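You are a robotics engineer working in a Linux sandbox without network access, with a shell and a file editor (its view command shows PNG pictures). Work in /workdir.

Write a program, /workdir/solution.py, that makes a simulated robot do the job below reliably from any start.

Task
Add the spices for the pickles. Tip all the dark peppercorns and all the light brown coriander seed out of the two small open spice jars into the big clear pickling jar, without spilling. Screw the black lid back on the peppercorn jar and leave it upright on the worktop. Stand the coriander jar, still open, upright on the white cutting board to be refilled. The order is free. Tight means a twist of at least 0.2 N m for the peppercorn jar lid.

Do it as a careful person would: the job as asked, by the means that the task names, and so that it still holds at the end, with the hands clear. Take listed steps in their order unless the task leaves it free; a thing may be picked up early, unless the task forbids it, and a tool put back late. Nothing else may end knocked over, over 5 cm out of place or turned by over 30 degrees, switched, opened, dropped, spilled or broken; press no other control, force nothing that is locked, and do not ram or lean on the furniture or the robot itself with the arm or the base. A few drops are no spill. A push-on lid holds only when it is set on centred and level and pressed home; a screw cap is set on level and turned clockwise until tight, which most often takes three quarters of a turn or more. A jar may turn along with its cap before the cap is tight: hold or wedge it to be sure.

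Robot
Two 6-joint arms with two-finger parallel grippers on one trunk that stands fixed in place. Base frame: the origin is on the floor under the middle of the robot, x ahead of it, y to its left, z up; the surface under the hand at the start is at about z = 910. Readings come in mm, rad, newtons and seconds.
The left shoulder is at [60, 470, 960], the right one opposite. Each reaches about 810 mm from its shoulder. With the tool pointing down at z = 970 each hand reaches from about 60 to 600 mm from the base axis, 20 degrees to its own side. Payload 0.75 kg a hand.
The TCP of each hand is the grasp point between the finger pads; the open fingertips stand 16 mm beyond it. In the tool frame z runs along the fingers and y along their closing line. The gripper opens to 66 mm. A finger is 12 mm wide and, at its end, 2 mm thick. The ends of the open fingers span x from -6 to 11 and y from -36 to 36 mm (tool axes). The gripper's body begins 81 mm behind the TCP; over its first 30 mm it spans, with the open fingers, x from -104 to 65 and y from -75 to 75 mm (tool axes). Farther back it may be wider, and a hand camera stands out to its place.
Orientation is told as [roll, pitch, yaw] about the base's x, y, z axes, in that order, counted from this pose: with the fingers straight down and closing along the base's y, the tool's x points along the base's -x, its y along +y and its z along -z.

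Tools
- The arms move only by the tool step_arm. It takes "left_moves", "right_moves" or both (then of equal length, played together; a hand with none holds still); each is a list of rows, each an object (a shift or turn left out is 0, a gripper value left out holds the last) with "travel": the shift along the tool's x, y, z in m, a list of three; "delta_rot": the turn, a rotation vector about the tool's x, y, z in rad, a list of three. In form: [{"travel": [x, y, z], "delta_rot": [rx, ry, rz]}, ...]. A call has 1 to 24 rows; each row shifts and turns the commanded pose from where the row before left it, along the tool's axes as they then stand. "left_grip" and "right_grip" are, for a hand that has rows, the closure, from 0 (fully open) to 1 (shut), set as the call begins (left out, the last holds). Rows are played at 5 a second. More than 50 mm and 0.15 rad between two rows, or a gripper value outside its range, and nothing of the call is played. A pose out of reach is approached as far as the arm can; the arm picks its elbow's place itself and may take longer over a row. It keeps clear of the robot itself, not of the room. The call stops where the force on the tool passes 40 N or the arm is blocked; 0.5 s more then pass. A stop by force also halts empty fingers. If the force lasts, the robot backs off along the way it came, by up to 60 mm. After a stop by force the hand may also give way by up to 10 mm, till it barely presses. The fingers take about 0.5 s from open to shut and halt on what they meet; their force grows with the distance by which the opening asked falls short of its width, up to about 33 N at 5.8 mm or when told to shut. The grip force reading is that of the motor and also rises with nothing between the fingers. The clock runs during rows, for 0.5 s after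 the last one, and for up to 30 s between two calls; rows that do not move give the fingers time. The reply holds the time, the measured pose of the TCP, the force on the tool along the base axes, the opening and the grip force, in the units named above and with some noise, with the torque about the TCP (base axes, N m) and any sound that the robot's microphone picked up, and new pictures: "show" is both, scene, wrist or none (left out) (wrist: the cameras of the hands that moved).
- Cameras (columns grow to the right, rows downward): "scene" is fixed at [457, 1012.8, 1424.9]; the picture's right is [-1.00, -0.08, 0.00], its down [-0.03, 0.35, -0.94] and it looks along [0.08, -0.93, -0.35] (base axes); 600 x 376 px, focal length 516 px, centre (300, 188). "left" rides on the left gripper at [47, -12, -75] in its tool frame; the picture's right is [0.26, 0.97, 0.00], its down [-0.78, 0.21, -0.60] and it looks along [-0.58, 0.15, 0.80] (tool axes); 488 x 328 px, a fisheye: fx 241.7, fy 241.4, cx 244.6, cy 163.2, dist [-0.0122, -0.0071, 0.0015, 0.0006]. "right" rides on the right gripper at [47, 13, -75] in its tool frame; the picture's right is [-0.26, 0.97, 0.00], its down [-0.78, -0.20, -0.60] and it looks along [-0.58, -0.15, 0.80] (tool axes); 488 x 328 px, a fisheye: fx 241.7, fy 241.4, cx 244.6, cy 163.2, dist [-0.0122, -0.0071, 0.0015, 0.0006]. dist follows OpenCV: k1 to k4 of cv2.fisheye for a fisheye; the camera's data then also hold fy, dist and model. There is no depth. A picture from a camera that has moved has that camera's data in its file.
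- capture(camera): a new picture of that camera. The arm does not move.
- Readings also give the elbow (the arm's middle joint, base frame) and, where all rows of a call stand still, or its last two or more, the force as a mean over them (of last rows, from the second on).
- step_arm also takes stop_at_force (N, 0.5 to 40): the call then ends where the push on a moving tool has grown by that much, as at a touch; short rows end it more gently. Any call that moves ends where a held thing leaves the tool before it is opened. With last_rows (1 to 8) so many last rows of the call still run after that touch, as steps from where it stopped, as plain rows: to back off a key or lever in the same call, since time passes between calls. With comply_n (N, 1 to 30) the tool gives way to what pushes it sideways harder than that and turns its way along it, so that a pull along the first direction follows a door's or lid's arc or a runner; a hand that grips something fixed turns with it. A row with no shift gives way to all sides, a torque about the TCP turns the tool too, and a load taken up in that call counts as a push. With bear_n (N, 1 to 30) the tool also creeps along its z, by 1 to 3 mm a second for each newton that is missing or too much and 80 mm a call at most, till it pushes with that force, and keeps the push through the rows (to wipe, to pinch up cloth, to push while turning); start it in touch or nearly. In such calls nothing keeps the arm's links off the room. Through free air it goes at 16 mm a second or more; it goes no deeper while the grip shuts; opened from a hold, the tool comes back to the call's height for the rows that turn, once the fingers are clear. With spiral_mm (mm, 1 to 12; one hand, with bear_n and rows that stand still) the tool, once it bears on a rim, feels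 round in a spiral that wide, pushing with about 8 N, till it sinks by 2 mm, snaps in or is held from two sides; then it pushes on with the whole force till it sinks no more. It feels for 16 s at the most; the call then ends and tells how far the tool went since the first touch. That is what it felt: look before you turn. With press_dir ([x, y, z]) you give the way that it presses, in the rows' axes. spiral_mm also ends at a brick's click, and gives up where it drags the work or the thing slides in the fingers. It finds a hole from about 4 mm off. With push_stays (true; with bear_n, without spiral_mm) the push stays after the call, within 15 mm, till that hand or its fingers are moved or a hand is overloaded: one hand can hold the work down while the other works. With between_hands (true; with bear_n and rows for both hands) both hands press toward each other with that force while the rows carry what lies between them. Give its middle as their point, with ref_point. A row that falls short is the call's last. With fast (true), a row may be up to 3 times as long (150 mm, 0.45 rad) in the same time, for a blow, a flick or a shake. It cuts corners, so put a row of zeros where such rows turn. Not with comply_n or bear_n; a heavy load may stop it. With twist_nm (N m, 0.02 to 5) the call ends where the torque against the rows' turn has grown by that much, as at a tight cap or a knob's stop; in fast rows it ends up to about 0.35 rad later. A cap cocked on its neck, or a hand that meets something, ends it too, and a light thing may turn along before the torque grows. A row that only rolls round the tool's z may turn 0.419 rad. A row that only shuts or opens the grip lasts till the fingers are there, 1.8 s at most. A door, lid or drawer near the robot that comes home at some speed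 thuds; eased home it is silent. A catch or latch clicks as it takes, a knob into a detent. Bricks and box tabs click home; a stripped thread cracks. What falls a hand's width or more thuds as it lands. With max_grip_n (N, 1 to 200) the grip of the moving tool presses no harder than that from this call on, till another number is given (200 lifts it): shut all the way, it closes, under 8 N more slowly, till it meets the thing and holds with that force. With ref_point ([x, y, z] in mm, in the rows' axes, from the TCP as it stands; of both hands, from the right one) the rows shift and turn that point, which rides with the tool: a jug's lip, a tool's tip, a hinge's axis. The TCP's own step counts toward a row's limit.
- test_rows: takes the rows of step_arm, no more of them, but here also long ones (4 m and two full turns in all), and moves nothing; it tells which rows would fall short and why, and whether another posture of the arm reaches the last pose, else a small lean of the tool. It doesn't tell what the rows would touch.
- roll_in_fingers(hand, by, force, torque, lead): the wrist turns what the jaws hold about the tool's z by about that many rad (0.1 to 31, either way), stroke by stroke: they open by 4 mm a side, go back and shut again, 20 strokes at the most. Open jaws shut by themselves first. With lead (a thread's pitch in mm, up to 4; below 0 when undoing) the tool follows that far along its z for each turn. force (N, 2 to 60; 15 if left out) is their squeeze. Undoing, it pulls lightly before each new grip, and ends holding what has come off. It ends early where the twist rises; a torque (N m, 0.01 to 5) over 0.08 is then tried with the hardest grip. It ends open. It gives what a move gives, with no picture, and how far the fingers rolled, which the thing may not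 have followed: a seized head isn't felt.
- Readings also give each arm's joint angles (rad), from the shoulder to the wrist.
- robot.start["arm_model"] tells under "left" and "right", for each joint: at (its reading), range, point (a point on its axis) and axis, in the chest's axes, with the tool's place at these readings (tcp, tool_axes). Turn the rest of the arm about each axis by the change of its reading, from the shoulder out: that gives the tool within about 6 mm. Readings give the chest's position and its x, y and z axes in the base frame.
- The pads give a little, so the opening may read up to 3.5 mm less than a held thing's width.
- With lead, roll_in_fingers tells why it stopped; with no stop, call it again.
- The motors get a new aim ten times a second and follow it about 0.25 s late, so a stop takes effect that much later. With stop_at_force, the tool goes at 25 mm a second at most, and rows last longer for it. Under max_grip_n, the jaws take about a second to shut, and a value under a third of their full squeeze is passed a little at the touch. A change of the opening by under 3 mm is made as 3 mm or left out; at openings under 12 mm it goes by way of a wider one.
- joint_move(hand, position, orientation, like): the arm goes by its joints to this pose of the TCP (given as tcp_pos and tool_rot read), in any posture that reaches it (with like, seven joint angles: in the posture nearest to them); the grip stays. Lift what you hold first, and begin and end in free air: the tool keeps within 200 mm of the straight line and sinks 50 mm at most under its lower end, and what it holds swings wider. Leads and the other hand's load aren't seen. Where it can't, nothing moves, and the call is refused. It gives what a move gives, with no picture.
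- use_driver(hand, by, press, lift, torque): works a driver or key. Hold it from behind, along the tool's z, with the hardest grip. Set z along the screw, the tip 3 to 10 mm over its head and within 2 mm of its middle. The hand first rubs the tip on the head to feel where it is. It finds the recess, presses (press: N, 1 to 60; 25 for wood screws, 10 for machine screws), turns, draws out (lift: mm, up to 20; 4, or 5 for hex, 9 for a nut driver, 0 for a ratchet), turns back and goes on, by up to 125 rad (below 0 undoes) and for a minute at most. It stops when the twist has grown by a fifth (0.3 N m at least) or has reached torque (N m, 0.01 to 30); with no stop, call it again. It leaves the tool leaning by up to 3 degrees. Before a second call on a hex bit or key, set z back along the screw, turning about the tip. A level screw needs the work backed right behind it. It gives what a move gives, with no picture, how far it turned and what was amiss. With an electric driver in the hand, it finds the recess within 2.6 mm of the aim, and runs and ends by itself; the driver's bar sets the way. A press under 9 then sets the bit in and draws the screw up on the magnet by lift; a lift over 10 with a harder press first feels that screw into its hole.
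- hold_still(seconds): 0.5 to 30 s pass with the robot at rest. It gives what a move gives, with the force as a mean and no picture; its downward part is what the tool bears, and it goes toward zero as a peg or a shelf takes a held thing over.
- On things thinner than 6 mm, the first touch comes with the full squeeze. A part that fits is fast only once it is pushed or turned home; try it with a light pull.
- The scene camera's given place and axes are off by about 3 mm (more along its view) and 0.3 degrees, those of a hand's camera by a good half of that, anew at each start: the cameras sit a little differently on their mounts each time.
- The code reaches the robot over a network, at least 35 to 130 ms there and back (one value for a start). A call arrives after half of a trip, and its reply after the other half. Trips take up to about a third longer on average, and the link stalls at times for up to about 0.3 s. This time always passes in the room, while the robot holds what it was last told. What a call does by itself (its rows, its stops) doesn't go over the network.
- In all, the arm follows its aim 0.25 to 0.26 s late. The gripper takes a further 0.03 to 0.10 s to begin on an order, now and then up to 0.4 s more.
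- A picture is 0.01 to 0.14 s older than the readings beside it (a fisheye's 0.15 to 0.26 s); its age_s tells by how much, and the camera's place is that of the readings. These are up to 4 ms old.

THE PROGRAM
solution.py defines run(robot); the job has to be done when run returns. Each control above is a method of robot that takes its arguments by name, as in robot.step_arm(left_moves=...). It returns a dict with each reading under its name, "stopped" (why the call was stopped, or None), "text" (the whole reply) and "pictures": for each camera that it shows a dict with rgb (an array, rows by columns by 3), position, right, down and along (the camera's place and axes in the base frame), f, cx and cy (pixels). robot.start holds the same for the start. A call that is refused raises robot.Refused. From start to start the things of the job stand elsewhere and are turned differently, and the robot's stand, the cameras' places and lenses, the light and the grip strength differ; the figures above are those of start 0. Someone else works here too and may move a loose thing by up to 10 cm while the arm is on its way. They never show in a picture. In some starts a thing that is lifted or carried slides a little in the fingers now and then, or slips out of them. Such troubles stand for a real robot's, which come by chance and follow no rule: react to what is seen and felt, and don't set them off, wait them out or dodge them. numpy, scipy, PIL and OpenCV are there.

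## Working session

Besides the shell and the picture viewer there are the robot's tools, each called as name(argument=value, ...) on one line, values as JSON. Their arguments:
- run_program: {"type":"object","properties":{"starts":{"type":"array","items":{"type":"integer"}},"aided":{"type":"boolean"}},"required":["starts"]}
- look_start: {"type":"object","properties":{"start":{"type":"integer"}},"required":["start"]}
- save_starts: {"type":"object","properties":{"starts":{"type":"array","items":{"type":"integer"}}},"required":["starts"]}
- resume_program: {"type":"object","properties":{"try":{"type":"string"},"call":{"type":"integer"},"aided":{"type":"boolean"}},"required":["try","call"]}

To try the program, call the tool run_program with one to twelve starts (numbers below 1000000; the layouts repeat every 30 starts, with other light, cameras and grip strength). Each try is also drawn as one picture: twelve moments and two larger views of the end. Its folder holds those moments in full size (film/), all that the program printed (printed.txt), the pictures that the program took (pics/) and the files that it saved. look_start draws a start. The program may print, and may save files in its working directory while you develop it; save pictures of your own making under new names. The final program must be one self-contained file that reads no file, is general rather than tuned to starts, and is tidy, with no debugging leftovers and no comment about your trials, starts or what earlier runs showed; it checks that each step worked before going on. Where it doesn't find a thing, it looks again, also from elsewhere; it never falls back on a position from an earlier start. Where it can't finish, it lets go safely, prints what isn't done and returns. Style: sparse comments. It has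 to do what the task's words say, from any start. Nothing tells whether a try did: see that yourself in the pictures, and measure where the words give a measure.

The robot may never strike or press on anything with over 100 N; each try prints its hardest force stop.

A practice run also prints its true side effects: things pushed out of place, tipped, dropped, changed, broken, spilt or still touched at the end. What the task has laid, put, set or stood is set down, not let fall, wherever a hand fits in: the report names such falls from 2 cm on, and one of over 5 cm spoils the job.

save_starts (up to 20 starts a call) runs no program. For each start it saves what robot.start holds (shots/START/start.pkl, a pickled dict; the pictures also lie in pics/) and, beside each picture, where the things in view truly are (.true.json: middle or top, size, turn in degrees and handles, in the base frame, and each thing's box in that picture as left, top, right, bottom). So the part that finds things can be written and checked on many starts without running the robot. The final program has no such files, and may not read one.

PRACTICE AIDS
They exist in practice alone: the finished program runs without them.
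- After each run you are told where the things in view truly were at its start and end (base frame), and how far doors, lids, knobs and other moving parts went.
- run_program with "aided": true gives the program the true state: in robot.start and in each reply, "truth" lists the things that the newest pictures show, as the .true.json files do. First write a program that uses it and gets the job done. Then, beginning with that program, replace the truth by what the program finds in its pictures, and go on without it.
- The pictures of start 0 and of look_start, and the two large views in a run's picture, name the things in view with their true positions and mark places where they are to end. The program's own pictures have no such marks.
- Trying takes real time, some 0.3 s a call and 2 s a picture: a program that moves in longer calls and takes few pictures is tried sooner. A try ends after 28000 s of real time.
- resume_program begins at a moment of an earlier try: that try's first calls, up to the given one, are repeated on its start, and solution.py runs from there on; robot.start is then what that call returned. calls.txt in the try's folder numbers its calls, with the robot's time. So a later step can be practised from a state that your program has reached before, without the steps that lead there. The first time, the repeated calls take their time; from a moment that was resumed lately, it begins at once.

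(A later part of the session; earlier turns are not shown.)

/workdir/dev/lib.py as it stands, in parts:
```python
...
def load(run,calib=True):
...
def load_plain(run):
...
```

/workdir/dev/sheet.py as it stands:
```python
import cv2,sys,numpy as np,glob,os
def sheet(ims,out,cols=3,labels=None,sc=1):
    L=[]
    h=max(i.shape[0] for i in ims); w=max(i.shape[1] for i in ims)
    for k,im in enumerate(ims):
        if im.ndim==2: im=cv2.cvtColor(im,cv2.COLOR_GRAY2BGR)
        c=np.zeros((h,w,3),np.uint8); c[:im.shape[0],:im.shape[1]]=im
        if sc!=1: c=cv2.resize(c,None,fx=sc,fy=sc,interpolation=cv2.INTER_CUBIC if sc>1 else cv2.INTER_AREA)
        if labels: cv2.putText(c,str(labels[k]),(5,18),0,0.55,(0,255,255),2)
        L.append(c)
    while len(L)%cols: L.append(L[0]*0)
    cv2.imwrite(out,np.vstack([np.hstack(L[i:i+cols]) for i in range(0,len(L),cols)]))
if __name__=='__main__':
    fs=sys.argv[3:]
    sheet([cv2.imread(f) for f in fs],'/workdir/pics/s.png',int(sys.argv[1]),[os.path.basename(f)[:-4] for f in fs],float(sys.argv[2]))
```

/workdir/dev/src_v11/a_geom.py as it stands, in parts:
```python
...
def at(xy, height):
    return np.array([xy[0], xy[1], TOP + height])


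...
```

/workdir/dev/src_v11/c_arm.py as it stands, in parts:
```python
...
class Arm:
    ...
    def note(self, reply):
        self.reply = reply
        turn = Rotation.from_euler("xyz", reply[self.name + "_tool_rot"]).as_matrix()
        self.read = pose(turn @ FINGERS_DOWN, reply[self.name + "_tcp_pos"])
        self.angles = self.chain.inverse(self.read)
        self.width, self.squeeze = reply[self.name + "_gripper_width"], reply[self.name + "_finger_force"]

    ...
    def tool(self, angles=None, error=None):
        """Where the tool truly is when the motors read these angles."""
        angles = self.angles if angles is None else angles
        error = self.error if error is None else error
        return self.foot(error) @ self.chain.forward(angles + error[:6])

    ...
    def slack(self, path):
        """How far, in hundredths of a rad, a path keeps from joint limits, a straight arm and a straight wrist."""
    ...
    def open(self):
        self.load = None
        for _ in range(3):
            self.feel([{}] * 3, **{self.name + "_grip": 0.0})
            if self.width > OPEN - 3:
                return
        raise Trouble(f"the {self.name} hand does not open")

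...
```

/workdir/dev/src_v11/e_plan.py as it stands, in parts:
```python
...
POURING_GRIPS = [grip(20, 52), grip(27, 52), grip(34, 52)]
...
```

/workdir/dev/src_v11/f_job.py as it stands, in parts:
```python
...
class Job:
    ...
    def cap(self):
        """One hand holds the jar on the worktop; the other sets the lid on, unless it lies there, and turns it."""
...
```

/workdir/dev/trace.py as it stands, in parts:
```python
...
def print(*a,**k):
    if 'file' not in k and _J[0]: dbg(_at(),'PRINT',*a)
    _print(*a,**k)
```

run_program(starts=[362,364,367,368,369,371,372,373,375,377,383,389])

```text
start 362: the program ran to its end; ended at 578 s after 295 calls; force stops 0; side effects: none; picture: runs/039_start362/film.png
truly, at the start (base frame, mm): peppercorn jar middle [428.0, 315.0, 956.0], turned 157.0 degrees; pickling jar middle [504.0, 76.0, 1005.0], turned 25.0 degrees; coriander jar middle [366.0, -132.0, 956.0], turned -22.0 degrees; cutting board top [699.0, -310.0, 920.0], turned -90.0 degrees; peppercorn jar lid middle [380.0, 170.0, 917.0], turned -90.0 degrees; pickling cucumber middle [610.0, -287.0, 934.0], turned -132.0 degrees; top drawer middle [509.0, 478.0, 784.0], slid to 0.0 (shut 0.0, open 475.0); jar lid middle [650.0, 390.0, 916.0], turned -90.0 degrees
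truly, at the end (base frame, mm): peppercorn jar middle [304.0, 180.0, 956.0], turned 175.0 degrees; pickling jar middle [504.0, 76.0, 1005.0], turned 25.0 degrees; coriander jar middle [632.0, -415.0, 966.0], turned -49.0 degrees; cutting board top [699.0, -310.0, 920.0], turned -90.0 degrees; peppercorn jar lid middle [304.0, 180.0, 999.0], turned -134.0 degrees; pickling cucumber middle [610.0, -287.0, 934.0], turned -132.0 degrees; jar lid middle [650.0, 390.0, 916.0], turned -90.0 degrees
truly, parts that move: top drawer slides from 0 (shut) to 475 (open) mm: 0 at the start, 0 to 0 on the way, 0 at the end; kitchen scale tare button slides from 0 (shut) to 2 (open) mm: -0 at the start, -0 to -0 on the way, -0 at the end
Trouble: the peppercorn jar has been moved
The lid holds a twist of 0.35 N m.
All steps are done.

start 364: the program ran to its end; ended at 602 s after 300 calls; force stops 0; side effects: none; picture: runs/039_start364/film.png
truly, at the start (base frame, mm): peppercorn jar middle [490.0, 182.0, 956.0], turned 95.0 degrees; pickling jar middle [516.0, 13.0, 1005.0], turned -91.0 degrees; coriander jar middle [437.0, -204.0, 956.0], turned -53.0 degrees; cutting board top [749.0, -310.0, 920.0], turned -90.0 degrees; peppercorn jar lid middle [430.0, 170.0, 917.0], turned -90.0 degrees
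truly, at the end (base frame, mm): peppercorn jar middle [355.0, 108.0, 956.0], turned 4.0 degrees; pickling jar middle [516.0, 13.0, 1005.0], turned -91.0 degrees; coriander jar middle [697.0, -412.0, 966.0], turned -64.0 degrees; cutting board top [749.0, -310.0, 920.0], turned -90.0 degrees; peppercorn jar lid middle [355.0, 108.0, 999.0], turned 24.0 degrees
truly, parts that move: browning dial turns from 0 (shut) to 250 (open) degrees: 0 at the start, 0 to 0 on the way, 0 at the end; cancel button slides from 0 (shut) to 2 (open) mm: -0 at the start, -0 to -0 on the way, -0 at the end; top drawer slides from 0 (shut) to 475 (open) mm: 0 at the start, 0 to 0 on the way, 0 at the end; second drawer slides from 0 (shut) to 475 (open) mm: 0 at the start, 0 to 0 on the way, 0 at the end; kitchen scale tare button slides from 0 (shut) to 2 (open) mm: -0 at the start, -0 to -0 on the way, -0 at the end
Trouble: the peppercorn jar has been moved
The lid holds a twist of 0.59 N m.
All steps are done.

start 367: the program ran to its end; ended at 565 s after 292 calls; force stops 0; side effects: none; picture: runs/039_start367/film.png
truly, at the start (base frame, mm): peppercorn jar middle [464.0, 227.0, 956.0], turned 138.0 degrees; pickling jar middle [468.0, 33.0, 1005.0], turned 85.0 degrees; coriander jar middle [441.0, -121.0, 956.0], turned 159.0 degrees; cutting board top [699.0, -310.0, 920.0], turned -90.0 degrees; peppercorn jar lid middle [380.0, 170.0, 917.0], turned -90.0 degrees; pickling cucumber middle [610.0, -287.0, 934.0], turned -132.0 degrees; top drawer middle [509.0, 478.0, 784.0], slid to 0.0 (shut 0.0, open 475.0); jar lid middle [650.0, 390.0, 916.0], turned -90.0 degrees
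truly, at the end (base frame, mm): peppercorn jar middle [337.0, 243.0, 956.0], turned 137.0 degrees; pickling jar middle [468.0, 33.0, 1005.0], turned 85.0 degrees; coriander jar middle [653.0, -413.0, 966.0], turned 143.0 degrees; cutting board top [699.0, -310.0, 920.0], turned -90.0 degrees; peppercorn jar lid middle [337.0, 243.0, 999.0], turned -69.0 degrees; pickling cucumber middle [610.0, -287.0, 934.0], turned -132.0 degrees; top drawer middle [509.0, 478.0, 784.0], slid to 0.0 (shut 0.0, open 475.0); jar lid middle [650.0, 390.0, 916.0], turned -90.0 degrees
truly, parts that move: top drawer slides from 0 (shut) to 475 (open) mm: 0 at the start, 0 to 0 on the way, 0 at the end; kitchen scale tare button slides from 0 (shut) to 2 (open) mm: -0 at the start, -0 to -0 on the way, -0 at the end; browning dial turns from 0 (shut) to 250 (open) degrees: 0 at the start, 0 to 0 on the way, 0 at the end; cancel button slides from 0 (shut) to 2 (open) mm: -0 at the start, -0 to -0 on the way, -0 at the end; second drawer slides from 0 (shut) to 475 (open) mm: 0 at the start, 0 to 0 on the way, 0 at the end
The lid holds a twist of 0.48 N m.
All steps are done.

start 368: the program ran to its end; ended at 515 s after 271 calls; force stops 0; side effects: none; picture: runs/039_start368/film.png
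truly, at the start (base frame, mm): peppercorn jar middle [435.0, 218.0, 956.0], turned -70.0 degrees; pickling jar middle [420.0, 54.0, 1005.0], turned -177.0 degrees; coriander jar middle [377.0, -95.0, 956.0], turned 158.0 degrees; peppercorn jar lid middle [330.0, 220.0, 917.0], turned -90.0 degrees; jar lid middle [600.0, 440.0, 916.0], turned -90.0 degrees; kitchen scale tare button middle [574.0, 665.0, 929.0], slid to -0.0 (shut 0.0, open 2.0); pickling cucumber middle [560.0, -237.0, 934.0], turned -132.0 degrees
truly, at the end (base frame, mm): peppercorn jar middle [268.0, 263.0, 956.0], turned -44.0 degrees; pickling jar middle [420.0, 54.0, 1005.0], turned -177.0 degrees; coriander jar middle [595.0, -357.0, 966.0], turned 132.0 degrees; peppercorn jar lid middle [268.0, 263.0, 999.0], turned 130.0 degrees; jar lid middle [600.0, 440.0, 916.0], turned -90.0 degrees; pickling cucumber middle [560.0, -237.0, 934.0], turned -132.0 degrees
truly, parts that move: kitchen scale tare button slides from 0 (shut) to 2 (open) mm: -0 at the start, -0 to -0 on the way, -0 at the end; wall cupboard light button slides from 0 (shut) to 2 (open) mm: -0 at the start, -0 to -0 on the way, -0 at the end; top drawer slides from 0 (shut) to 475 (open) mm: 0 at the start, 0 to 0 on the way, 0 at the end
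The lid holds a twist of 0.45 N m.
All steps are done.

start 369: the program ran to its end; ended at 391 s after 146 calls; force stops 0; side effects: pepper jar is still touched; picture: runs/039_start369/film.png
truly, at the start (base frame, mm): peppercorn jar middle [430.0, 229.0, 956.0], turned 98.0 degrees; pickling jar middle [409.0, 40.0, 1005.0], turned -1.0 degrees; coriander jar middle [427.0, -159.0, 956.0], turned -3.0 degrees; cutting board top [649.0, -310.0, 920.0], turned -90.0 degrees; peppercorn jar lid middle [330.0, 170.0, 917.0], turned -90.0 degrees; kitchen scale tare button middle [574.0, 615.0, 929.0], slid to -0.0 (shut 0.0, open 2.0); pickling cucumber middle [560.0, -287.0, 934.0], turned -132.0 degrees; jar lid middle [600.0, 390.0, 916.0], turned -90.0 degrees; pickling cucumber middle [536.0, -189.0, 935.0], turned -112.0 degrees; pickling cucumber middle [567.0, -205.0, 934.0], turned -113.0 degrees; cutting board middle [649.0, -329.0, 915.0], turned -89.0 degrees
truly, at the end (base frame, mm): peppercorn jar middle [237.0, 426.0, 1204.0], turned 106.0 degrees; pickling jar middle [409.0, 40.0, 1005.0], turned -1.0 degrees; coriander jar middle [585.0, -422.0, 966.0], turned -17.0 degrees; cutting board top [649.0, -310.0, 920.0], turned -90.0 degrees; peppercorn jar lid middle [330.0, 170.0, 917.0], turned -90.0 degrees; pickling cucumber middle [560.0, -287.0, 934.0], turned -132.0 degrees; pickling cucumber middle [536.0, -189.0, 935.0], turned -112.0 degrees; pickling cucumber middle [567.0, -205.0, 934.0], turned -113.0 degrees
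truly, parts that move: kitchen scale tare button slides from 0 (shut) to 2 (open) mm: -0 at the start, -0 to -0 on the way, -0 at the end; top drawer slides from 0 (shut) to 475 (open) mm: 0 at the start, 0 to 0 on the way, 0 at the end; browning dial turns from 0 (shut) to 250 (open) degrees: 0 at the start, 0 to 0 on the way, 0 at the end
Trouble: the left arm fell short
Trouble: the left arm has no clear way
Trouble: the left arm has no clear way
Trouble: the left arm has no clear way
Trouble: the left arm has no clear way
Trouble: the left arm has no clear way
Trouble: the left arm has no clear way
Trouble: the left arm has no clear way
Trouble: the left arm has no clear way
Trouble: the left arm has no clear way
Trouble: the left arm has no clear way
Trouble: the left arm has no clear way
Trouble: the left arm has no clear way
Trouble: the left arm has no clear way
Trouble: the left arm has no clear way
Trouble: the left arm has no clear way
Trouble: the left arm has no clear way
Trouble: the left arm has no clear way
Trouble: the left arm has no clear way
Trouble: the left arm has no clear way
Trouble: the left arm has no clear way
Trouble: the left arm has no clear way
Trouble: the left arm has no clear way
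Trouble: the left arm has no clear way
Trouble: the left arm has no clear way
Trouble: the left arm has no clear way
Trouble: the left arm has no clear way
Trouble: the left arm has no clear way
Trouble: the left arm has no clear way
Trouble: the left arm has no clear way
Trouble: the left arm has no clear way
Trouble: the left arm has no clear way
Not done: screw the lid on the peppercorn jar.

start 371: the program ran to its end; ended at 526 s after 280 calls; force stops 0; side effects: none; picture: runs/039_start371/film.png
truly, at the start (base frame, mm): peppercorn jar middle [399.0, 165.0, 956.0], turned -6.0 degrees; pickling jar middle [417.0, -16.0, 1005.0], turned 6.0 degrees; coriander jar middle [402.0, -236.0, 956.0], turned 133.0 degrees; cutting board top [649.0, -360.0, 920.0], turned -90.0 degrees; pickling cucumber middle [560.0, -337.0, 934.0], turned -132.0 degrees; kitchen scale tare button middle [574.0, 565.0, 929.0], slid to -0.0 (shut 0.0, open 2.0); pickling cucumber middle [536.0, -239.0, 935.0], turned -112.0 degrees; jar lid middle [600.0, 340.0, 916.0], turned -90.0 degrees; pickling cucumber middle [567.0, -255.0, 934.0], turned -113.0 degrees; peppercorn jar lid middle [330.0, 120.0, 917.0], turned -90.0 degrees; cutting board middle [649.0, -379.0, 915.0], turned -89.0 degrees; pickling cucumber middle [661.0, -361.0, 935.0], turned -174.0 degrees
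truly, at the end (base frame, mm): peppercorn jar middle [350.0, 201.0, 956.0], turned -8.0 degrees; pickling jar middle [417.0, -16.0, 1005.0], turned 6.0 degrees; coriander jar middle [594.0, -472.0, 966.0], turned 124.0 degrees; cutting board top [649.0, -360.0, 920.0], turned -90.0 degrees; peppercorn jar lid middle [350.0, 201.0, 999.0], turned -24.0 degrees; pickling cucumber middle [560.0, -337.0, 934.0], turned -132.0 degrees; pickling cucumber middle [536.0, -239.0, 935.0], turned -112.0 degrees; jar lid middle [600.0, 340.0, 916.0], turned -90.0 degrees; pickling cucumber middle [567.0, -255.0, 934.0], turned -113.0 degrees; cutting board middle [649.0, -379.0, 915.0], turned -89.0 degrees; pickling cucumber middle [661.0, -361.0, 935.0], turned -174.0 degrees
truly, parts that move: kitchen scale tare button slides from 0 (shut) to 2 (open) mm: -0 at the start, -0 to -0 on the way, -0 at the end; top drawer slides from 0 (shut) to 475 (open) mm: 0 at the start, 0 to 0 on the way, 0 at the end; browning dial turns from 0 (shut) to 250 (open) degrees: 0 at the start, 0 to 0 on the way, 0 at the end; cancel button slides from 0 (shut) to 2 (open) mm: -0 at the start, -0 to -0 on the way, -0 at the end
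The lid holds a twist of 0.49 N m.
All steps are done.

start 372: the program ran to its end; ended at 541 s after 269 calls; force stops 0; side effects: none; picture: runs/039_start372/film.png
truly, at the start (base frame, mm): peppercorn jar middle [402.0, 313.0, 956.0], turned -46.0 degrees; pickling jar middle [489.0, 76.0, 1005.0], turned -14.0 degrees; coriander jar middle [437.0, -161.0, 956.0], turned -45.0 degrees; cutting board top [699.0, -310.0, 920.0], turned -90.0 degrees; peppercorn jar lid middle [380.0, 170.0, 917.0], turned -90.0 degrees; pickling cucumber middle [610.0, -287.0, 934.0], turned -132.0 degrees; top drawer middle [509.0, 478.0, 784.0], slid to 0.0 (shut 0.0, open 475.0); jar lid middle [650.0, 390.0, 916.0], turned -90.0 degrees
truly, at the end (base frame, mm): peppercorn jar middle [324.0, 109.0, 956.0], turned 19.0 degrees; pickling jar middle [489.0, 76.0, 1005.0], turned -14.0 degrees; coriander jar middle [638.0, -416.0, 966.0], turned -67.0 degrees; cutting board top [699.0, -310.0, 920.0], turned -90.0 degrees; peppercorn jar lid middle [324.0, 109.0, 999.0], turned -35.0 degrees; pickling cucumber middle [610.0, -287.0, 934.0], turned -132.0 degrees; jar lid middle [650.0, 390.0, 916.0], turned -90.0 degrees
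truly, parts that move: top drawer slides from 0 (shut) to 475 (open) mm: 0 at the start, 0 to 0 on the way, 0 at the end; kitchen scale tare button slides from 0 (shut) to 2 (open) mm: -0 at the start, -0 to -0 on the way, -0 at the end; second drawer slides from 0 (shut) to 475 (open) mm: 0 at the start, 0 to 0 on the way, 0 at the end
The lid holds a twist of 0.38 N m.
All steps are done.

start 373: the program ran to its end; ended at 504 s after 273 calls; force stops 0; side effects: none; picture: runs/039_start373/film.png
truly, at the start (base frame, mm): peppercorn jar middle [465.0, 179.0, 956.0], turned -11.0 degrees; pickling jar middle [454.0, 17.0, 1005.0], turned -10.0 degrees; coriander jar middle [350.0, -199.0, 956.0], turned 31.0 degrees; cutting board top [649.0, -360.0, 920.0], turned -90.0 degrees; kitchen scale tare button middle [574.0, 565.0, 929.0], slid to -0.0 (shut 0.0, open 2.0); pickling cucumber middle [560.0, -337.0, 934.0], turned -132.0 degrees; jar lid middle [600.0, 340.0, 916.0], turned -90.0 degrees; peppercorn jar lid middle [330.0, 120.0, 917.0], turned -90.0 degrees; cutting board middle [649.0, -379.0, 915.0], turned -89.0 degrees; pickling cucumber middle [661.0, -361.0, 935.0], turned -174.0 degrees
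truly, at the end (base frame, mm): peppercorn jar middle [330.0, 210.0, 956.0], turned -20.0 degrees; pickling jar middle [454.0, 17.0, 1005.0], turned -10.0 degrees; coriander jar middle [608.0, -464.0, 966.0], turned 45.0 degrees; cutting board top [649.0, -360.0, 920.0], turned -90.0 degrees; peppercorn jar lid middle [330.0, 210.0, 999.0], turned 128.0 degrees; pickling cucumber middle [560.0, -337.0, 934.0], turned -132.0 degrees; kitchen scale tare button middle [574.0, 565.0, 929.0], slid to -0.0 (shut 0.0, open 2.0); jar lid middle [600.0, 340.0, 916.0], turned -90.0 degrees; cutting board middle [649.0, -379.0, 915.0], turned -89.0 degrees; pickling cucumber middle [661.0, -361.0, 935.0], turned -174.0 degrees; pickling cucumber middle [659.0, -313.0, 936.0], turned 173.0 degrees
truly, parts that move: kitchen scale tare button slides from 0 (shut) to 2 (open) mm: -0 at the start, -0 to -0 on the way, -0 at the end; top drawer slides from 0 (shut) to 475 (open) mm: 0 at the start, 0 to 0 on the way, 0 at the end; browning dial turns from 0 (shut) to 250 (open) degrees: 0 at the start, 0 to 0 on the way, 0 at the end; cancel button slides from 0 (shut) to 2 (open) mm: -0 at the start, -0 to -0 on the way, -0 at the end
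The lid holds a twist of 0.50 N m.
All steps are done.

start 375: the program ran to its end; ended at 516 s after 266 calls; force stops 0; side effects: none; picture: runs/039_start375/film.png
truly, at the start (base frame, mm): peppercorn jar middle [391.0, 227.0, 956.0], turned 88.0 degrees; pickling jar middle [448.0, -10.0, 1005.0], turned -3.0 degrees; coriander jar middle [387.0, -139.0, 956.0], turned -51.0 degrees; cutting board top [649.0, -360.0, 920.0], turned -90.0 degrees; kitchen scale tare button middle [574.0, 565.0, 929.0], slid to -0.0 (shut 0.0, open 2.0); pickling cucumber middle [560.0, -337.0, 934.0], turned -132.0 degrees; pickling cucumber middle [536.0, -239.0, 935.0], turned -112.0 degrees; jar lid middle [600.0, 340.0, 916.0], turned -90.0 degrees; top drawer middle [459.0, 428.0, 784.0], slid to 0.0 (shut 0.0, open 475.0); pickling cucumber middle [567.0, -255.0, 934.0], turned -113.0 degrees; peppercorn jar lid middle [330.0, 120.0, 917.0], turned -90.0 degrees; cutting board middle [649.0, -379.0, 915.0], turned -89.0 degrees; pickling cucumber middle [661.0, -361.0, 935.0], turned -174.0 degrees
truly, at the end (base frame, mm): peppercorn jar middle [343.0, 197.0, 956.0], turned 78.0 degrees; pickling jar middle [448.0, -10.0, 1005.0], turned -3.0 degrees; coriander jar middle [607.0, -462.0, 966.0], turned -59.0 degrees; cutting board top [649.0, -360.0, 920.0], turned -90.0 degrees; peppercorn jar lid middle [343.0, 197.0, 999.0], turned 125.0 degrees; pickling cucumber middle [560.0, -337.0, 934.0], turned -132.0 degrees; pickling cucumber middle [536.0, -239.0, 935.0], turned -112.0 degrees; jar lid middle [600.0, 340.0, 916.0], turned -90.0 degrees; pickling cucumber middle [567.0, -255.0, 934.0], turned -113.0 degrees; top drawer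 middle [459.0, 428.0, 784.0], slid to 0.0 (shut 0.0, open 475.0); cutting board middle [649.0, -379.0, 915.0], turned -89.0 degrees; pickling cucumber middle [661.0, -361.0, 935.0], turned -174.0 degrees; pickling cucumber middle [659.0, -313.0, 936.0], turned 173.0 degrees
truly, parts that move: kitchen scale tare button slides from 0 (shut) to 2 (open) mm: -0 at the start, -0 to -0 on the way, -0 at the end; top drawer slides from 0 (shut) to 475 (open) mm: 0 at the start, 0 to 0 on the way, 0 at the end; browning dial turns from 0 (shut) to 250 (open) degrees: 0 at the start, 0 to 0 on the way, 0 at the end; second drawer slides from 0 (shut) to 475 (open) mm: 0 at the start, 0 to 0 on the way, 0 at the end
The lid holds a twist of 0.34 N m.
All steps are done.

start 377: the program ran to its end; ended at 526 s after 295 calls; force stops 0; side effects: none; picture: runs/039_start377/film.png
truly, at the start (base frame, mm): peppercorn jar middle [385.0, 232.0, 956.0], turned 14.0 degrees; pickling jar middle [460.0, 0.0, 1005.0], turned 87.0 degrees; coriander jar middle [407.0, -206.0, 956.0], turned -150.0 degrees; cutting board top [699.0, -310.0, 920.0], turned -90.0 degrees; peppercorn jar lid middle [380.0, 170.0, 917.0], turned -90.0 degrees; pickling cucumber middle [610.0, -287.0, 934.0], turned -132.0 degrees; top drawer middle [509.0, 478.0, 784.0], slid to 0.0 (shut 0.0, open 475.0); jar lid middle [650.0, 390.0, 916.0], turned -90.0 degrees
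truly, at the end (base frame, mm): peppercorn jar middle [337.0, 240.0, 956.0], turned 38.0 degrees; pickling jar middle [460.0, 0.0, 1005.0], turned 87.0 degrees; coriander jar middle [637.0, -416.0, 966.0], turned -166.0 degrees; cutting board top [699.0, -310.0, 920.0], turned -90.0 degrees; peppercorn jar lid middle [337.0, 240.0, 999.0], turned 168.0 degrees; pickling cucumber middle [610.0, -287.0, 934.0], turned -132.0 degrees; jar lid middle [650.0, 390.0, 916.0], turned -90.0 degrees
truly, parts that move: top drawer slides from 0 (shut) to 475 (open) mm: 0 at the start, 0 to 0 on the way, 0 at the end; kitchen scale tare button slides from 0 (shut) to 2 (open) mm: -0 at the start, -0 to -0 on the way, -0 at the end; browning dial turns from 0 (shut) to 250 (open) degrees: 0 at the start, 0 to 0 on the way, 0 at the end; second drawer slides from 0 (shut) to 475 (open) mm: 0 at the start, 0 to 0 on the way, 0 at the end
The lid holds a twist of 0.53 N m.
All steps are done.

start 383: the program ran to its end; ended at 658 s after 352 calls; force stops 0; side effects: none; picture: runs/039_start383/film.png
truly, at the start (base frame, mm): peppercorn jar middle [377.0, 297.0, 956.0], turned 136.0 degrees; pickling jar middle [500.0, 172.0, 1005.0], turned 78.0 degrees; coriander jar middle [517.0, 58.0, 956.0], turned -84.0 degrees; cutting board top [699.0, -260.0, 920.0], turned -90.0 degrees; peppercorn jar lid middle [380.0, 220.0, 917.0], turned -90.0 degrees; jar lid middle [650.0, 440.0, 916.0], turned -90.0 degrees; top drawer middle [509.0, 528.0, 784.0], slid to 0.0 (shut 0.0, open 475.0); pickling cucumber middle [610.0, -237.0, 934.0], turned -132.0 degrees
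truly, at the end (base frame, mm): peppercorn jar middle [335.0, 237.0, 956.0], turned 101.0 degrees; pickling jar middle [500.0, 172.0, 1005.0], turned 78.0 degrees; coriander jar middle [647.0, -359.0, 966.0], turned -87.0 degrees; cutting board top [699.0, -260.0, 920.0], turned -90.0 degrees; peppercorn jar lid middle [335.0, 237.0, 999.0], turned -50.0 degrees; jar lid middle [650.0, 440.0, 916.0], turned -90.0 degrees; pickling cucumber middle [610.0, -237.0, 934.0], turned -132.0 degrees
truly, parts that move: top drawer slides from 0 (shut) to 475 (open) mm: 0 at the start, 0 to 0 on the way, 0 at the end; kitchen scale tare button slides from 0 (shut) to 2 (open) mm: -0 at the start, -0 to -0 on the way, -0 at the end; second drawer slides from 0 (shut) to 475 (open) mm: 0 at the start, 0 to 0 on the way, 0 at the end
The lid holds a twist of 0.35 N m.
All steps are done.

start 389: the program ran to its end; ended at 511 s after 260 calls; force stops 0; side effects: none; picture: runs/039_start389/film.png
truly, at the start (base frame, mm): peppercorn jar middle [393.0, 258.0, 956.0], turned 16.0 degrees; pickling jar middle [464.0, -2.0, 1005.0], turned 168.0 degrees; coriander jar middle [396.0, -229.0, 956.0], turned 59.0 degrees; cutting board top [649.0, -360.0, 920.0], turned -90.0 degrees; pickling cucumber middle [560.0, -337.0, 934.0], turned -132.0 degrees; kitchen scale tare button middle [574.0, 565.0, 929.0], slid to -0.0 (shut 0.0, open 2.0); jar lid middle [600.0, 340.0, 916.0], turned -90.0 degrees; peppercorn jar lid middle [330.0, 120.0, 917.0], turned -90.0 degrees; cutting board middle [649.0, -379.0, 915.0], turned -89.0 degrees; pickling cucumber middle [661.0, -361.0, 935.0], turned -174.0 degrees
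truly, at the end (base frame, mm): peppercorn jar middle [338.0, 203.0, 956.0], turned 6.0 degrees; pickling jar middle [464.0, -2.0, 1005.0], turned 168.0 degrees; coriander jar middle [600.0, -465.0, 966.0], turned 57.0 degrees; cutting board top [649.0, -360.0, 920.0], turned -90.0 degrees; peppercorn jar lid middle [338.0, 203.0, 999.0], turned 93.0 degrees; pickling cucumber middle [560.0, -337.0, 934.0], turned -132.0 degrees; kitchen scale tare button middle [574.0, 565.0, 929.0], slid to -0.0 (shut 0.0, open 2.0); jar lid middle [600.0, 340.0, 916.0], turned -90.0 degrees; cutting board middle [649.0, -379.0, 915.0], turned -89.0 degrees; pickling cucumber middle [661.0, -361.0, 935.0], turned -174.0 degrees; pickling cucumber middle [659.0, -313.0, 936.0], turned 173.0 degrees
truly, parts that move: kitchen scale tare button slides from 0 (shut) to 2 (open) mm: -0 at the start, -0 to -0 on the way, -0 at the end; top drawer slides from 0 (shut) to 475 (open) mm: 0 at the start, 0 to 0 on the way, 0 at the end; cancel button slides from 0 (shut) to 2 (open) mm: -0 at the start, -0 to -0 on the way, -0 at the end; browning dial turns from 0 (shut) to 250 (open) degrees: 0 at the start, 0 to 0 on the way, 0 at the end
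The lid holds a twist of 0.40 N m.
All steps are done.
```

```bash
cd /workdir; sed -n 108,132p runs/039_start369/calls.txt | cut -c1-260; ls runs/039_start369 runs/039_start369/pics | tail -30; grep -H "fell short" runs/0[23]*/printed.txt
```

```text
108 249.9 s step_arm
109 251.4 s step_arm
110 255.9 s step_arm
111 260.5 s step_arm
112 261.6 s step_arm
113 262.8 s step_arm
114 264.0 s step_arm
115 265.2 s step_arm
116 266.5 s step_arm
117 267.3 s step_arm
118 270.9 s step_arm
119 271.6 s step_arm
120 273.8 s step_arm
121 274.5 s step_arm
122 279.5 s step_arm
123 315.0 s step_arm
124 316.9 s step_arm
125 317.9 s hold_still
126 319.0 s hold_still
127 350.0 s hold_still
128 351.1 s hold_still
129 359.0 s hold_still
130 360.1 s hold_still
131 367.9 s hold_still
132 368.9 s hold_still
079_left.json
079_left.png
090_right.json
090_right.png
093_right.json
093_right.png
095_right.json
095_right.png
100_right.json
100_right.png
109_right.json
109_right.png
114_left.json
114_left.png
118_left.json
118_left.png
123_left.json
123_left.png
128_right.json
128_right.png
134_left.json
134_left.png
135_right.json
135_right.png
145_left.json
145_left.png
147_left.json
147_left.png
149_left.json
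149_left.png
runs/022_start5/printed.txt:Trouble: the left arm fell short
runs/022_start5/printed.txt:Trouble: the left arm fell short
runs/022_start5/printed.txt:Trouble: the left arm fell short
runs/036_start277/printed.txt:Trouble: the right arm fell short
runs/039_start369/printed.txt:Trouble: the left arm fell short
```

View /workdir/runs/039_start369/film.png

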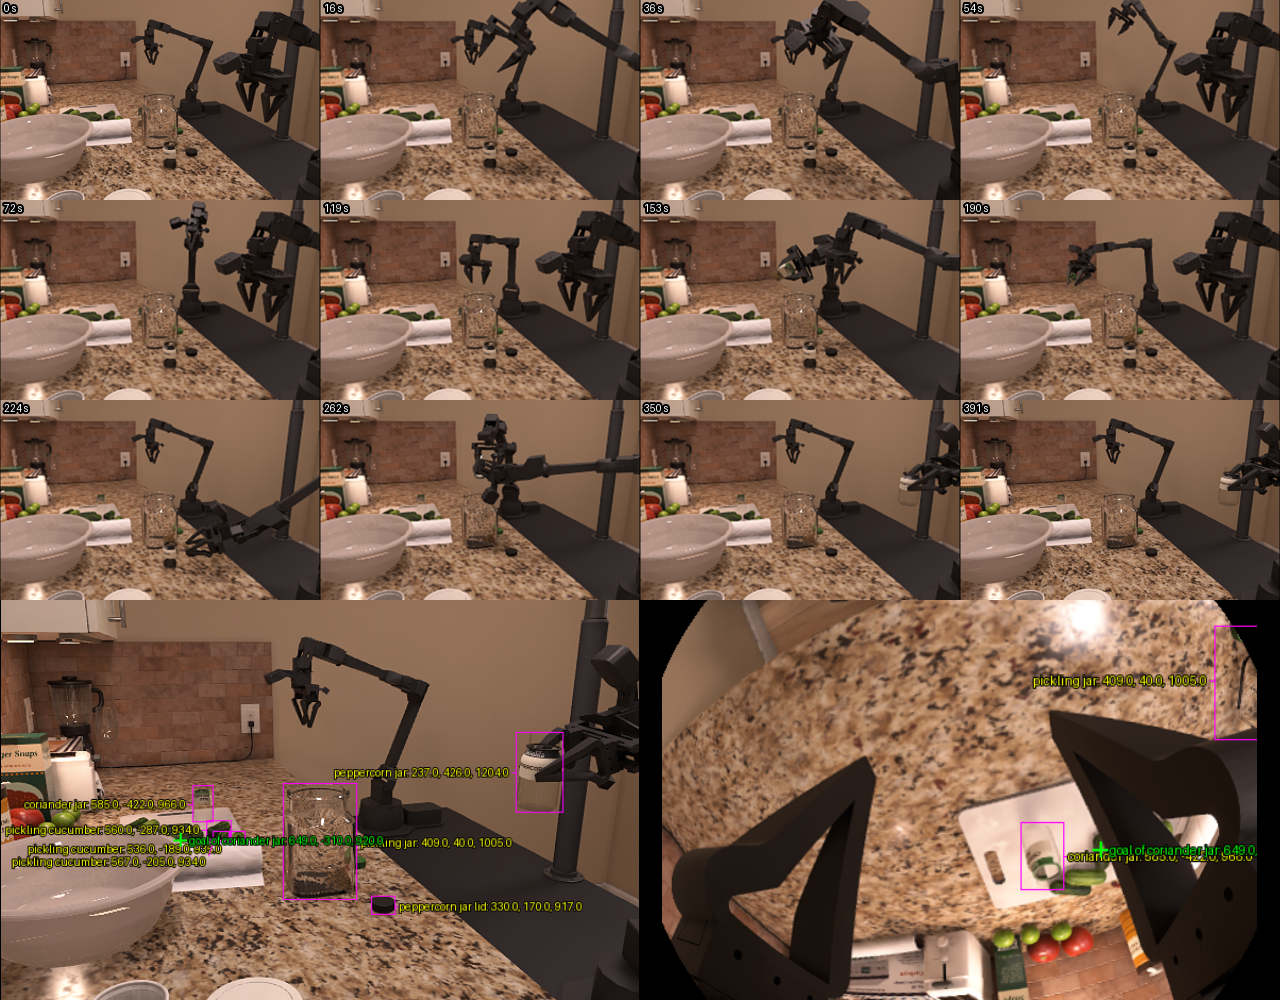

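```bash
cd /workdir; cat > solution.py <<'E'
import pickle
def run(robot):
    s=dict(robot.start); print(s['text']); print({k:v for k,v in s.items() if k.startswith('left')}); pickle.dump(s,open('st.pkl','wb'))
E
```

```text
(no output)
```

resume_program(try="039_start369", call=124)

```text
start 369: the program ran to its end; ended at 317 s after 0 calls; force stops 0; side effects: pepper jar is still touched; picture: runs/040_start369/film.png
truly, at the start (base frame, mm): peppercorn jar middle [430.0, 229.0, 956.0], turned 98.0 degrees; pickling jar middle [409.0, 40.0, 1005.0], turned -1.0 degrees; coriander jar middle [427.0, -159.0, 956.0], turned -3.0 degrees; cutting board top [649.0, -310.0, 920.0], turned -90.0 degrees; peppercorn jar lid middle [330.0, 170.0, 917.0], turned -90.0 degrees; kitchen scale tare button middle [574.0, 615.0, 929.0], slid to -0.0 (shut 0.0, open 2.0); pickling cucumber middle [560.0, -287.0, 934.0], turned -132.0 degrees; jar lid middle [600.0, 390.0, 916.0], turned -90.0 degrees; pickling cucumber middle [536.0, -189.0, 935.0], turned -112.0 degrees; pickling cucumber middle [567.0, -205.0, 934.0], turned -113.0 degrees; cutting board middle [649.0, -329.0, 915.0], turned -89.0 degrees
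truly, at the end (base frame, mm): peppercorn jar middle [237.0, 424.0, 1205.0], turned 106.0 degrees; pickling jar middle [409.0, 40.0, 1005.0], turned -1.0 degrees; coriander jar middle [585.0, -422.0, 966.0], turned -17.0 degrees; cutting board top [649.0, -310.0, 920.0], turned -90.0 degrees; pickling cucumber middle [560.0, -287.0, 934.0], turned -132.0 degrees; peppercorn jar lid middle [330.0, 170.0, 917.0], turned -90.0 degrees; pickling cucumber middle [536.0, -189.0, 935.0], turned -112.0 degrees; pickling cucumber middle [567.0, -205.0, 934.0], turned -113.0 degrees
truly, parts that move: kitchen scale tare button slides from 0 (shut) to 2 (open) mm: -0 at the start, -0 to -0 on the way, -0 at the end; browning dial turns from 0 (shut) to 250 (open) degrees: 0 at the start, 0 to 0 on the way, 0 at the end
t: 316.9
left_tcp_pos: [241.7, 429.3, 1214.4]
left_tool_rot: [0.077, -1.255, -0.305]
left_wrist_force: [5.0, -2.0, 9.9]
left_ft_torque: [-0.08, -0.06, -0.09]
left_gripper_width: 44.5
left_finger_force: 25.0
left_joint angles: [0.424, -1.213, 0.0, 2.238, -0.246, 0.883, 0.195]
left_elbow: [-177.2, 577.1, 1121.0]
left hand out of reach, approached as far as the arm can: row 6 (row 6: the arm can't take that pose from this posture; short by 30.0 mm and 0.017 rad)
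right_tcp_pos: [294.1, -468.2, 1161.3]
right_tool_rot: [0.007, -0.005, -0.007]
right_wrist_force: [3.5, -0.3, 0.1]
right_ft_torque: [-0.04, 0.01, -0.01]
right_gripper_width: 65.5
right_finger_force: 0.1
right_joint angles: [0.003, -0.36, 0.0, 1.593, 0.007, 1.904, 0.01]
right_elbow: [10.1, -470.1, 1261.9]
left joints allow a turn about the tool's z of: [3.316, -3.316]
chest position: [0.0, 0.1, 959.9]
chest axes: [[1.0, 0.0, 0.0], [0.0, 1.0, 0.0], [0.0, 0.0, 1.0]]
{'left_tcp_pos': [241.7, 429.3, 1214.4], 'left_tool_rot': [0.077, -1.255, -0.305], 'left_wrist_force': [5.0, -2.0, 9.9], 'left_ft_torque': [-0.08, -0.06, -0.09], 'left_gripper_width': 44.5, 'left_finger_force': 25.0, 'left_joint angles': [0.424, -1.213, 0.0, 2.238, -0.246, 0.883, 0.195], 'left_elbow': [-177.2, 577.1, 1121.0], 'left hand out of reach, approached as far as the arm can': "row 6 (row 6: the arm can't take that pose from this posture; short by 30.0 mm and 0.017 rad)", "left joints allow a turn about the tool's z of": [3.316, -3.316]}
```

save_starts(starts=[369])

```text
shots/369: start.pkl, pics/000_scene.true.json, pics/000_right.true.json, pics/000_left.true.json
```

```bash
cd /workdir; cp dev/final_v2.py solution.py; ls -d runs/04*; grep -n -B12 -A6 "fell short" runs/036_start277/dbg.txt | cut -c1-200
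```

```text
runs/040_start369
149-398 1116s > park right
150-439 1208s    search peppercorn jar 18 140 0.08 [526.8 -31.7 910. ]  err [ 137.8 -203.7] tilt 90
151-439 1208s    search peppercorn jar 18 140 0.17 [410.8 214.4 934. ] LYING err [-0.8  3.2] tilt 90
152-439 1208s PRINT Trouble: the peppercorn jar is not found
153-441 1240s > release left
154-441 1240s > park left
155-441 1240s > release right
156-441 1240s > park right
157-441 1240s > survey
158-441 1240s > park left
159-441 1240s > park right
160-475 1319s    FEEL right   [] F [2.7, 2.5, 0.9] Mz 0.0 0.02 tcp [ 401.9 -152.5 1236.7] roll 81
161:475 1319s PRINT Trouble: the right arm fell short
162-477 1322s > release right
163-477 1322s > park right
164-479 1328s > release left
165-479 1328s > park left
166-481 1330s > release right
167-481 1330s > park right
```

```bash
cd /workdir/dev; export OMP_NUM_THREADS=1; cat > t109.py <<'E'
exec(open('lib.py').read())
J,V=load_plain('039_start369'); arm=J.arms[0]; ch=arm.chain
print(ch.upper,ch.fore,ch.tool,'home',ch.home,'low',ch.low,'high',ch.high,'err',arm.error[:6])
def out(p): p=np.atleast_2d(p); return ch.upper*np.sin(p[:,1])+ch.fore*np.sin(p[:,1]+p[:,2])
s=pickle.load(open('../runs/040_start369/st.pkl','rb')); arm.note(s); print('stuck',arm.angles,out(arm.angles),arm.slack([arm.angles]))
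stuck=arm.angles
last=[v for v in V if v.arm is arm][-1]; arm.angles=arm.goal=last.angles; arm.width=44.5; print('start',arm.goal,out(arm.goal),arm.tool()[:3,3])
arm.load,arm.held=J.pepper,POURING_GRIPS[0]; J.pepper.full=False; J.coriander.foot=at((585,-422),10); J.arms[1].goal=J.arms[1].chain.home
class Stop(Exception): pass
def play(rows,**k): raise Stop
_rows=arm.rows
def rows(path):
    path=np.array(path); print(np.c_[path,out(path),[arm.tool(a)[:3,3] for a in path]]); raise Stop
arm.rows=rows
try: J.cap()
except Stop: pass
pickle.dump((stuck,),open('stuck.pkl','wb'))
E
timeout 550 python t109.py; cat ../shots/369/start.pkl | python -c "
import pickle,sys; s=pickle.load(sys.stdin.buffer); print(s['arm_model']['left'])"
```

```text
305.83794728581347 300.03753098570854 199.7049323376867 home [ 0.   -0.14  1.39 -0.    1.9   0.  ] low [-3.05 -1.62 -0.16 -3.05 -1.83 -3.06] high [3.05 1.42 2.91 3.05 2.2  3.05] err [ 0.02  0.01 -0.   -0.06  0.    0.  ]
stuck [ 2.76 -0.99  2.04 -2.5   2.89  0.6 ] [3.71] -69.13448157134563
start [-0.65  0.19  1.51 -1.4   0.65  1.55] [355.33] [ 402.02   73.6  1185.22]
[[  -0.65    0.18    1.42   -1.28    0.67    1.4   355.31  402.02   73.6  1215.22]
 [  -0.65    0.18    1.32   -1.16    0.7     1.25  355.28  402.02   73.6  1245.22]
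 [  -0.67    0.17    1.35   -1.1     0.71    1.17  350.55  390.73   71.99 1233.09]
 [  -0.69    0.15    1.37   -1.03    0.72    1.09  345.77  379.67   71.28 1220.97]
 [  -0.71    0.13    1.4    -0.97    0.73    1.02  340.94  368.88   71.45 1208.89]
 [  -0.73    0.12    1.43   -0.9     0.74    0.94  336.08  358.4    72.47 1196.9 ]
 [  -0.75    0.1     1.45   -0.84    0.75    0.87  331.17  348.28   74.32 1185.04]
 [  -0.77    0.09    1.48   -0.78    0.75    0.79  326.23  338.55   76.98 1173.36]
 [  -0.79    0.07    1.51   -0.71    0.76    0.71  321.24  329.24   80.4  1161.91]
 [  -0.81    0.05    1.53   -0.65    0.77    0.64  316.22  320.4    84.56 1150.71]
 [  -0.82    0.04    1.56   -0.58    0.78    0.56  311.16  312.05   89.4  1139.82]
 [  -0.84    0.02    1.59   -0.52    0.79    0.49  306.07  304.21   94.88 1129.28]
 [  -0.86    0.      1.61   -0.46    0.8     0.41  300.94  296.91  100.95 1119.11]
 [  -0.88   -0.01    1.64   -0.39    0.81    0.33  295.79  290.17  107.55 1109.37]
 [  -0.9    -0.03    1.67   -0.33    0.82    0.26  290.6   284.01  114.63 1100.07]
 [  -0.92   -0.05    1.69   -0.26    0.82    0.18  285.38  278.42  122.14 1091.26]
 [  -0.94   -0.06    1.72   -0.2     0.83    0.11  280.14  273.43  130.   1082.96]
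 [  -0.96   -0.08    1.75   -0.14    0.84    0.03  274.87  269.03  138.16 1075.2 ]
 [  -0.98   -0.09    1.77   -0.07    0.85   -0.05  269.57  265.21  146.56 1068.  ]
 [  -1.     -0.11    1.8    -0.01    0.86   -0.12  264.25  261.97  155.12 1061.39]
 [  -1.02   -0.13    1.83    0.06    0.87   -0.2   258.91  259.29  163.78 1055.37]
 [  -1.04   -0.14    1.85    0.12    0.88   -0.27  253.55  257.15  172.48 1049.97]
 [  -1.06   -0.16    1.88    0.19    0.89   -0.35  248.17  255.54  181.16 1045.2 ]
 [  -1.08   -0.18    1.91    0.25    0.9    -0.42  242.77  254.41  189.75 1041.06]
 [  -1.1    -0.19    1.93    0.31    0.9    -0.5   237.35  253.75  198.2  1037.55]
 [  -1.12   -0.21    1.96    0.38    0.91   -0.58  231.92  253.51  206.45 1034.68]
 [  -1.14   -0.22    1.99    0.44    0.92   -0.65  226.47  253.64  214.43 1032.44]
 [  -1.15   -0.24    2.01    0.51    0.93   -0.73  221.01  254.11  222.11 1030.83]
 [  -1.17   -0.26    2.04    0.57    0.94   -0.8   215.54  254.86  229.43 1029.83]
 [  -1.19   -0.27    2.07    0.63    0.95   -0.88  210.06  255.84  236.35 1029.44]
 [  -1.21   -0.29    2.09    0.7     0.96   -0.96  204.57  256.99  242.84 1029.63]
 [  -1.23   -0.31    2.12    0.76    0.97   -1.03  199.07  258.27  248.85 1030.37]
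 [  -1.25   -0.32    2.14    0.83    0.98   -1.11  193.57  259.6   254.37 1031.66]
 [  -1.27   -0.34    2.17    0.89    0.98   -1.18  188.06  260.92  259.37 1033.46]
 [  -1.29   -0.36    2.2     0.95    0.99   -1.26  182.55  262.18  263.83 1035.74]
 [  -1.31   -0.37    2.22    1.02    1.     -1.34  177.04  263.32  267.75 1038.46]
 [  -1.33   -0.39    2.25    1.08    1.01   -1.41  171.52  264.26  271.11 1041.59]
 [  -1.35   -0.4     2.28    1.15    1.02   -1.49  166.01  264.95  273.93 1045.1 ]
 [  -1.37   -0.42    2.3     1.21    1.03   -1.56  160.5   265.32  276.21 1048.94]
 [  -1.39   -0.44    2.33    1.28    1.04   -1.64  155.    265.33  277.97 1053.06]
 [  -1.41   -0.45    2.36    1.34    1.05   -1.72  149.49  264.9   279.22 1057.43]
 [  -1.43   -0.47    2.38    1.4     1.06   -1.79  144.    264.    280.   1062.  ]
 [  -1.43   -0.41    2.46    1.48    1.03   -1.95  144.24  264.    280.   1032.  ]
 [  -1.43   -0.32    2.53    1.57    1.02   -2.13  144.48  264.    280.   1002.  ]]
{'at': [-0.00227, -0.33702, 0.0, 1.58563, 0.00087, 1.90031, -0.00314], 'range': [[-3.05433, 3.05433], [-1.81514, 1.22173], [0.0, 0.0], [0.03491, 3.10669], [-3.05433, 3.05433], [-1.8326, 2.19911], [-3.05433, 3.05433]], 'point': [[60.0, 470.0, -48.0], [60.0, 470.0, 0.0], [60.0, 470.0, 0.0], [17.0, 469.9, 302.8], [206.7, 470.3, 366.2], [301.6, 470.5, 397.8], [300.8, 470.5, 293.1]], 'axis': [[0.0, 0.0, -1.0], [-0.0022, 1.0, 0.0], [0.0, 0.0, 0.0], [-0.0022, 1.0, 0.0], [-0.9485, -0.0021, -0.3167], [-0.002, 1.0, -0.0008], [0.0072, 0.0008, 1.0]], 'slides': [False, False, False, False, False, False, False], 'tcp': [300.2, 470.4, 198.1], 'tool_axes': [[-1.0, 0.0004, 0.0064], [0.0004, 1.0, -0.0008], [-0.0064, -0.0008, -1.0]]}
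```

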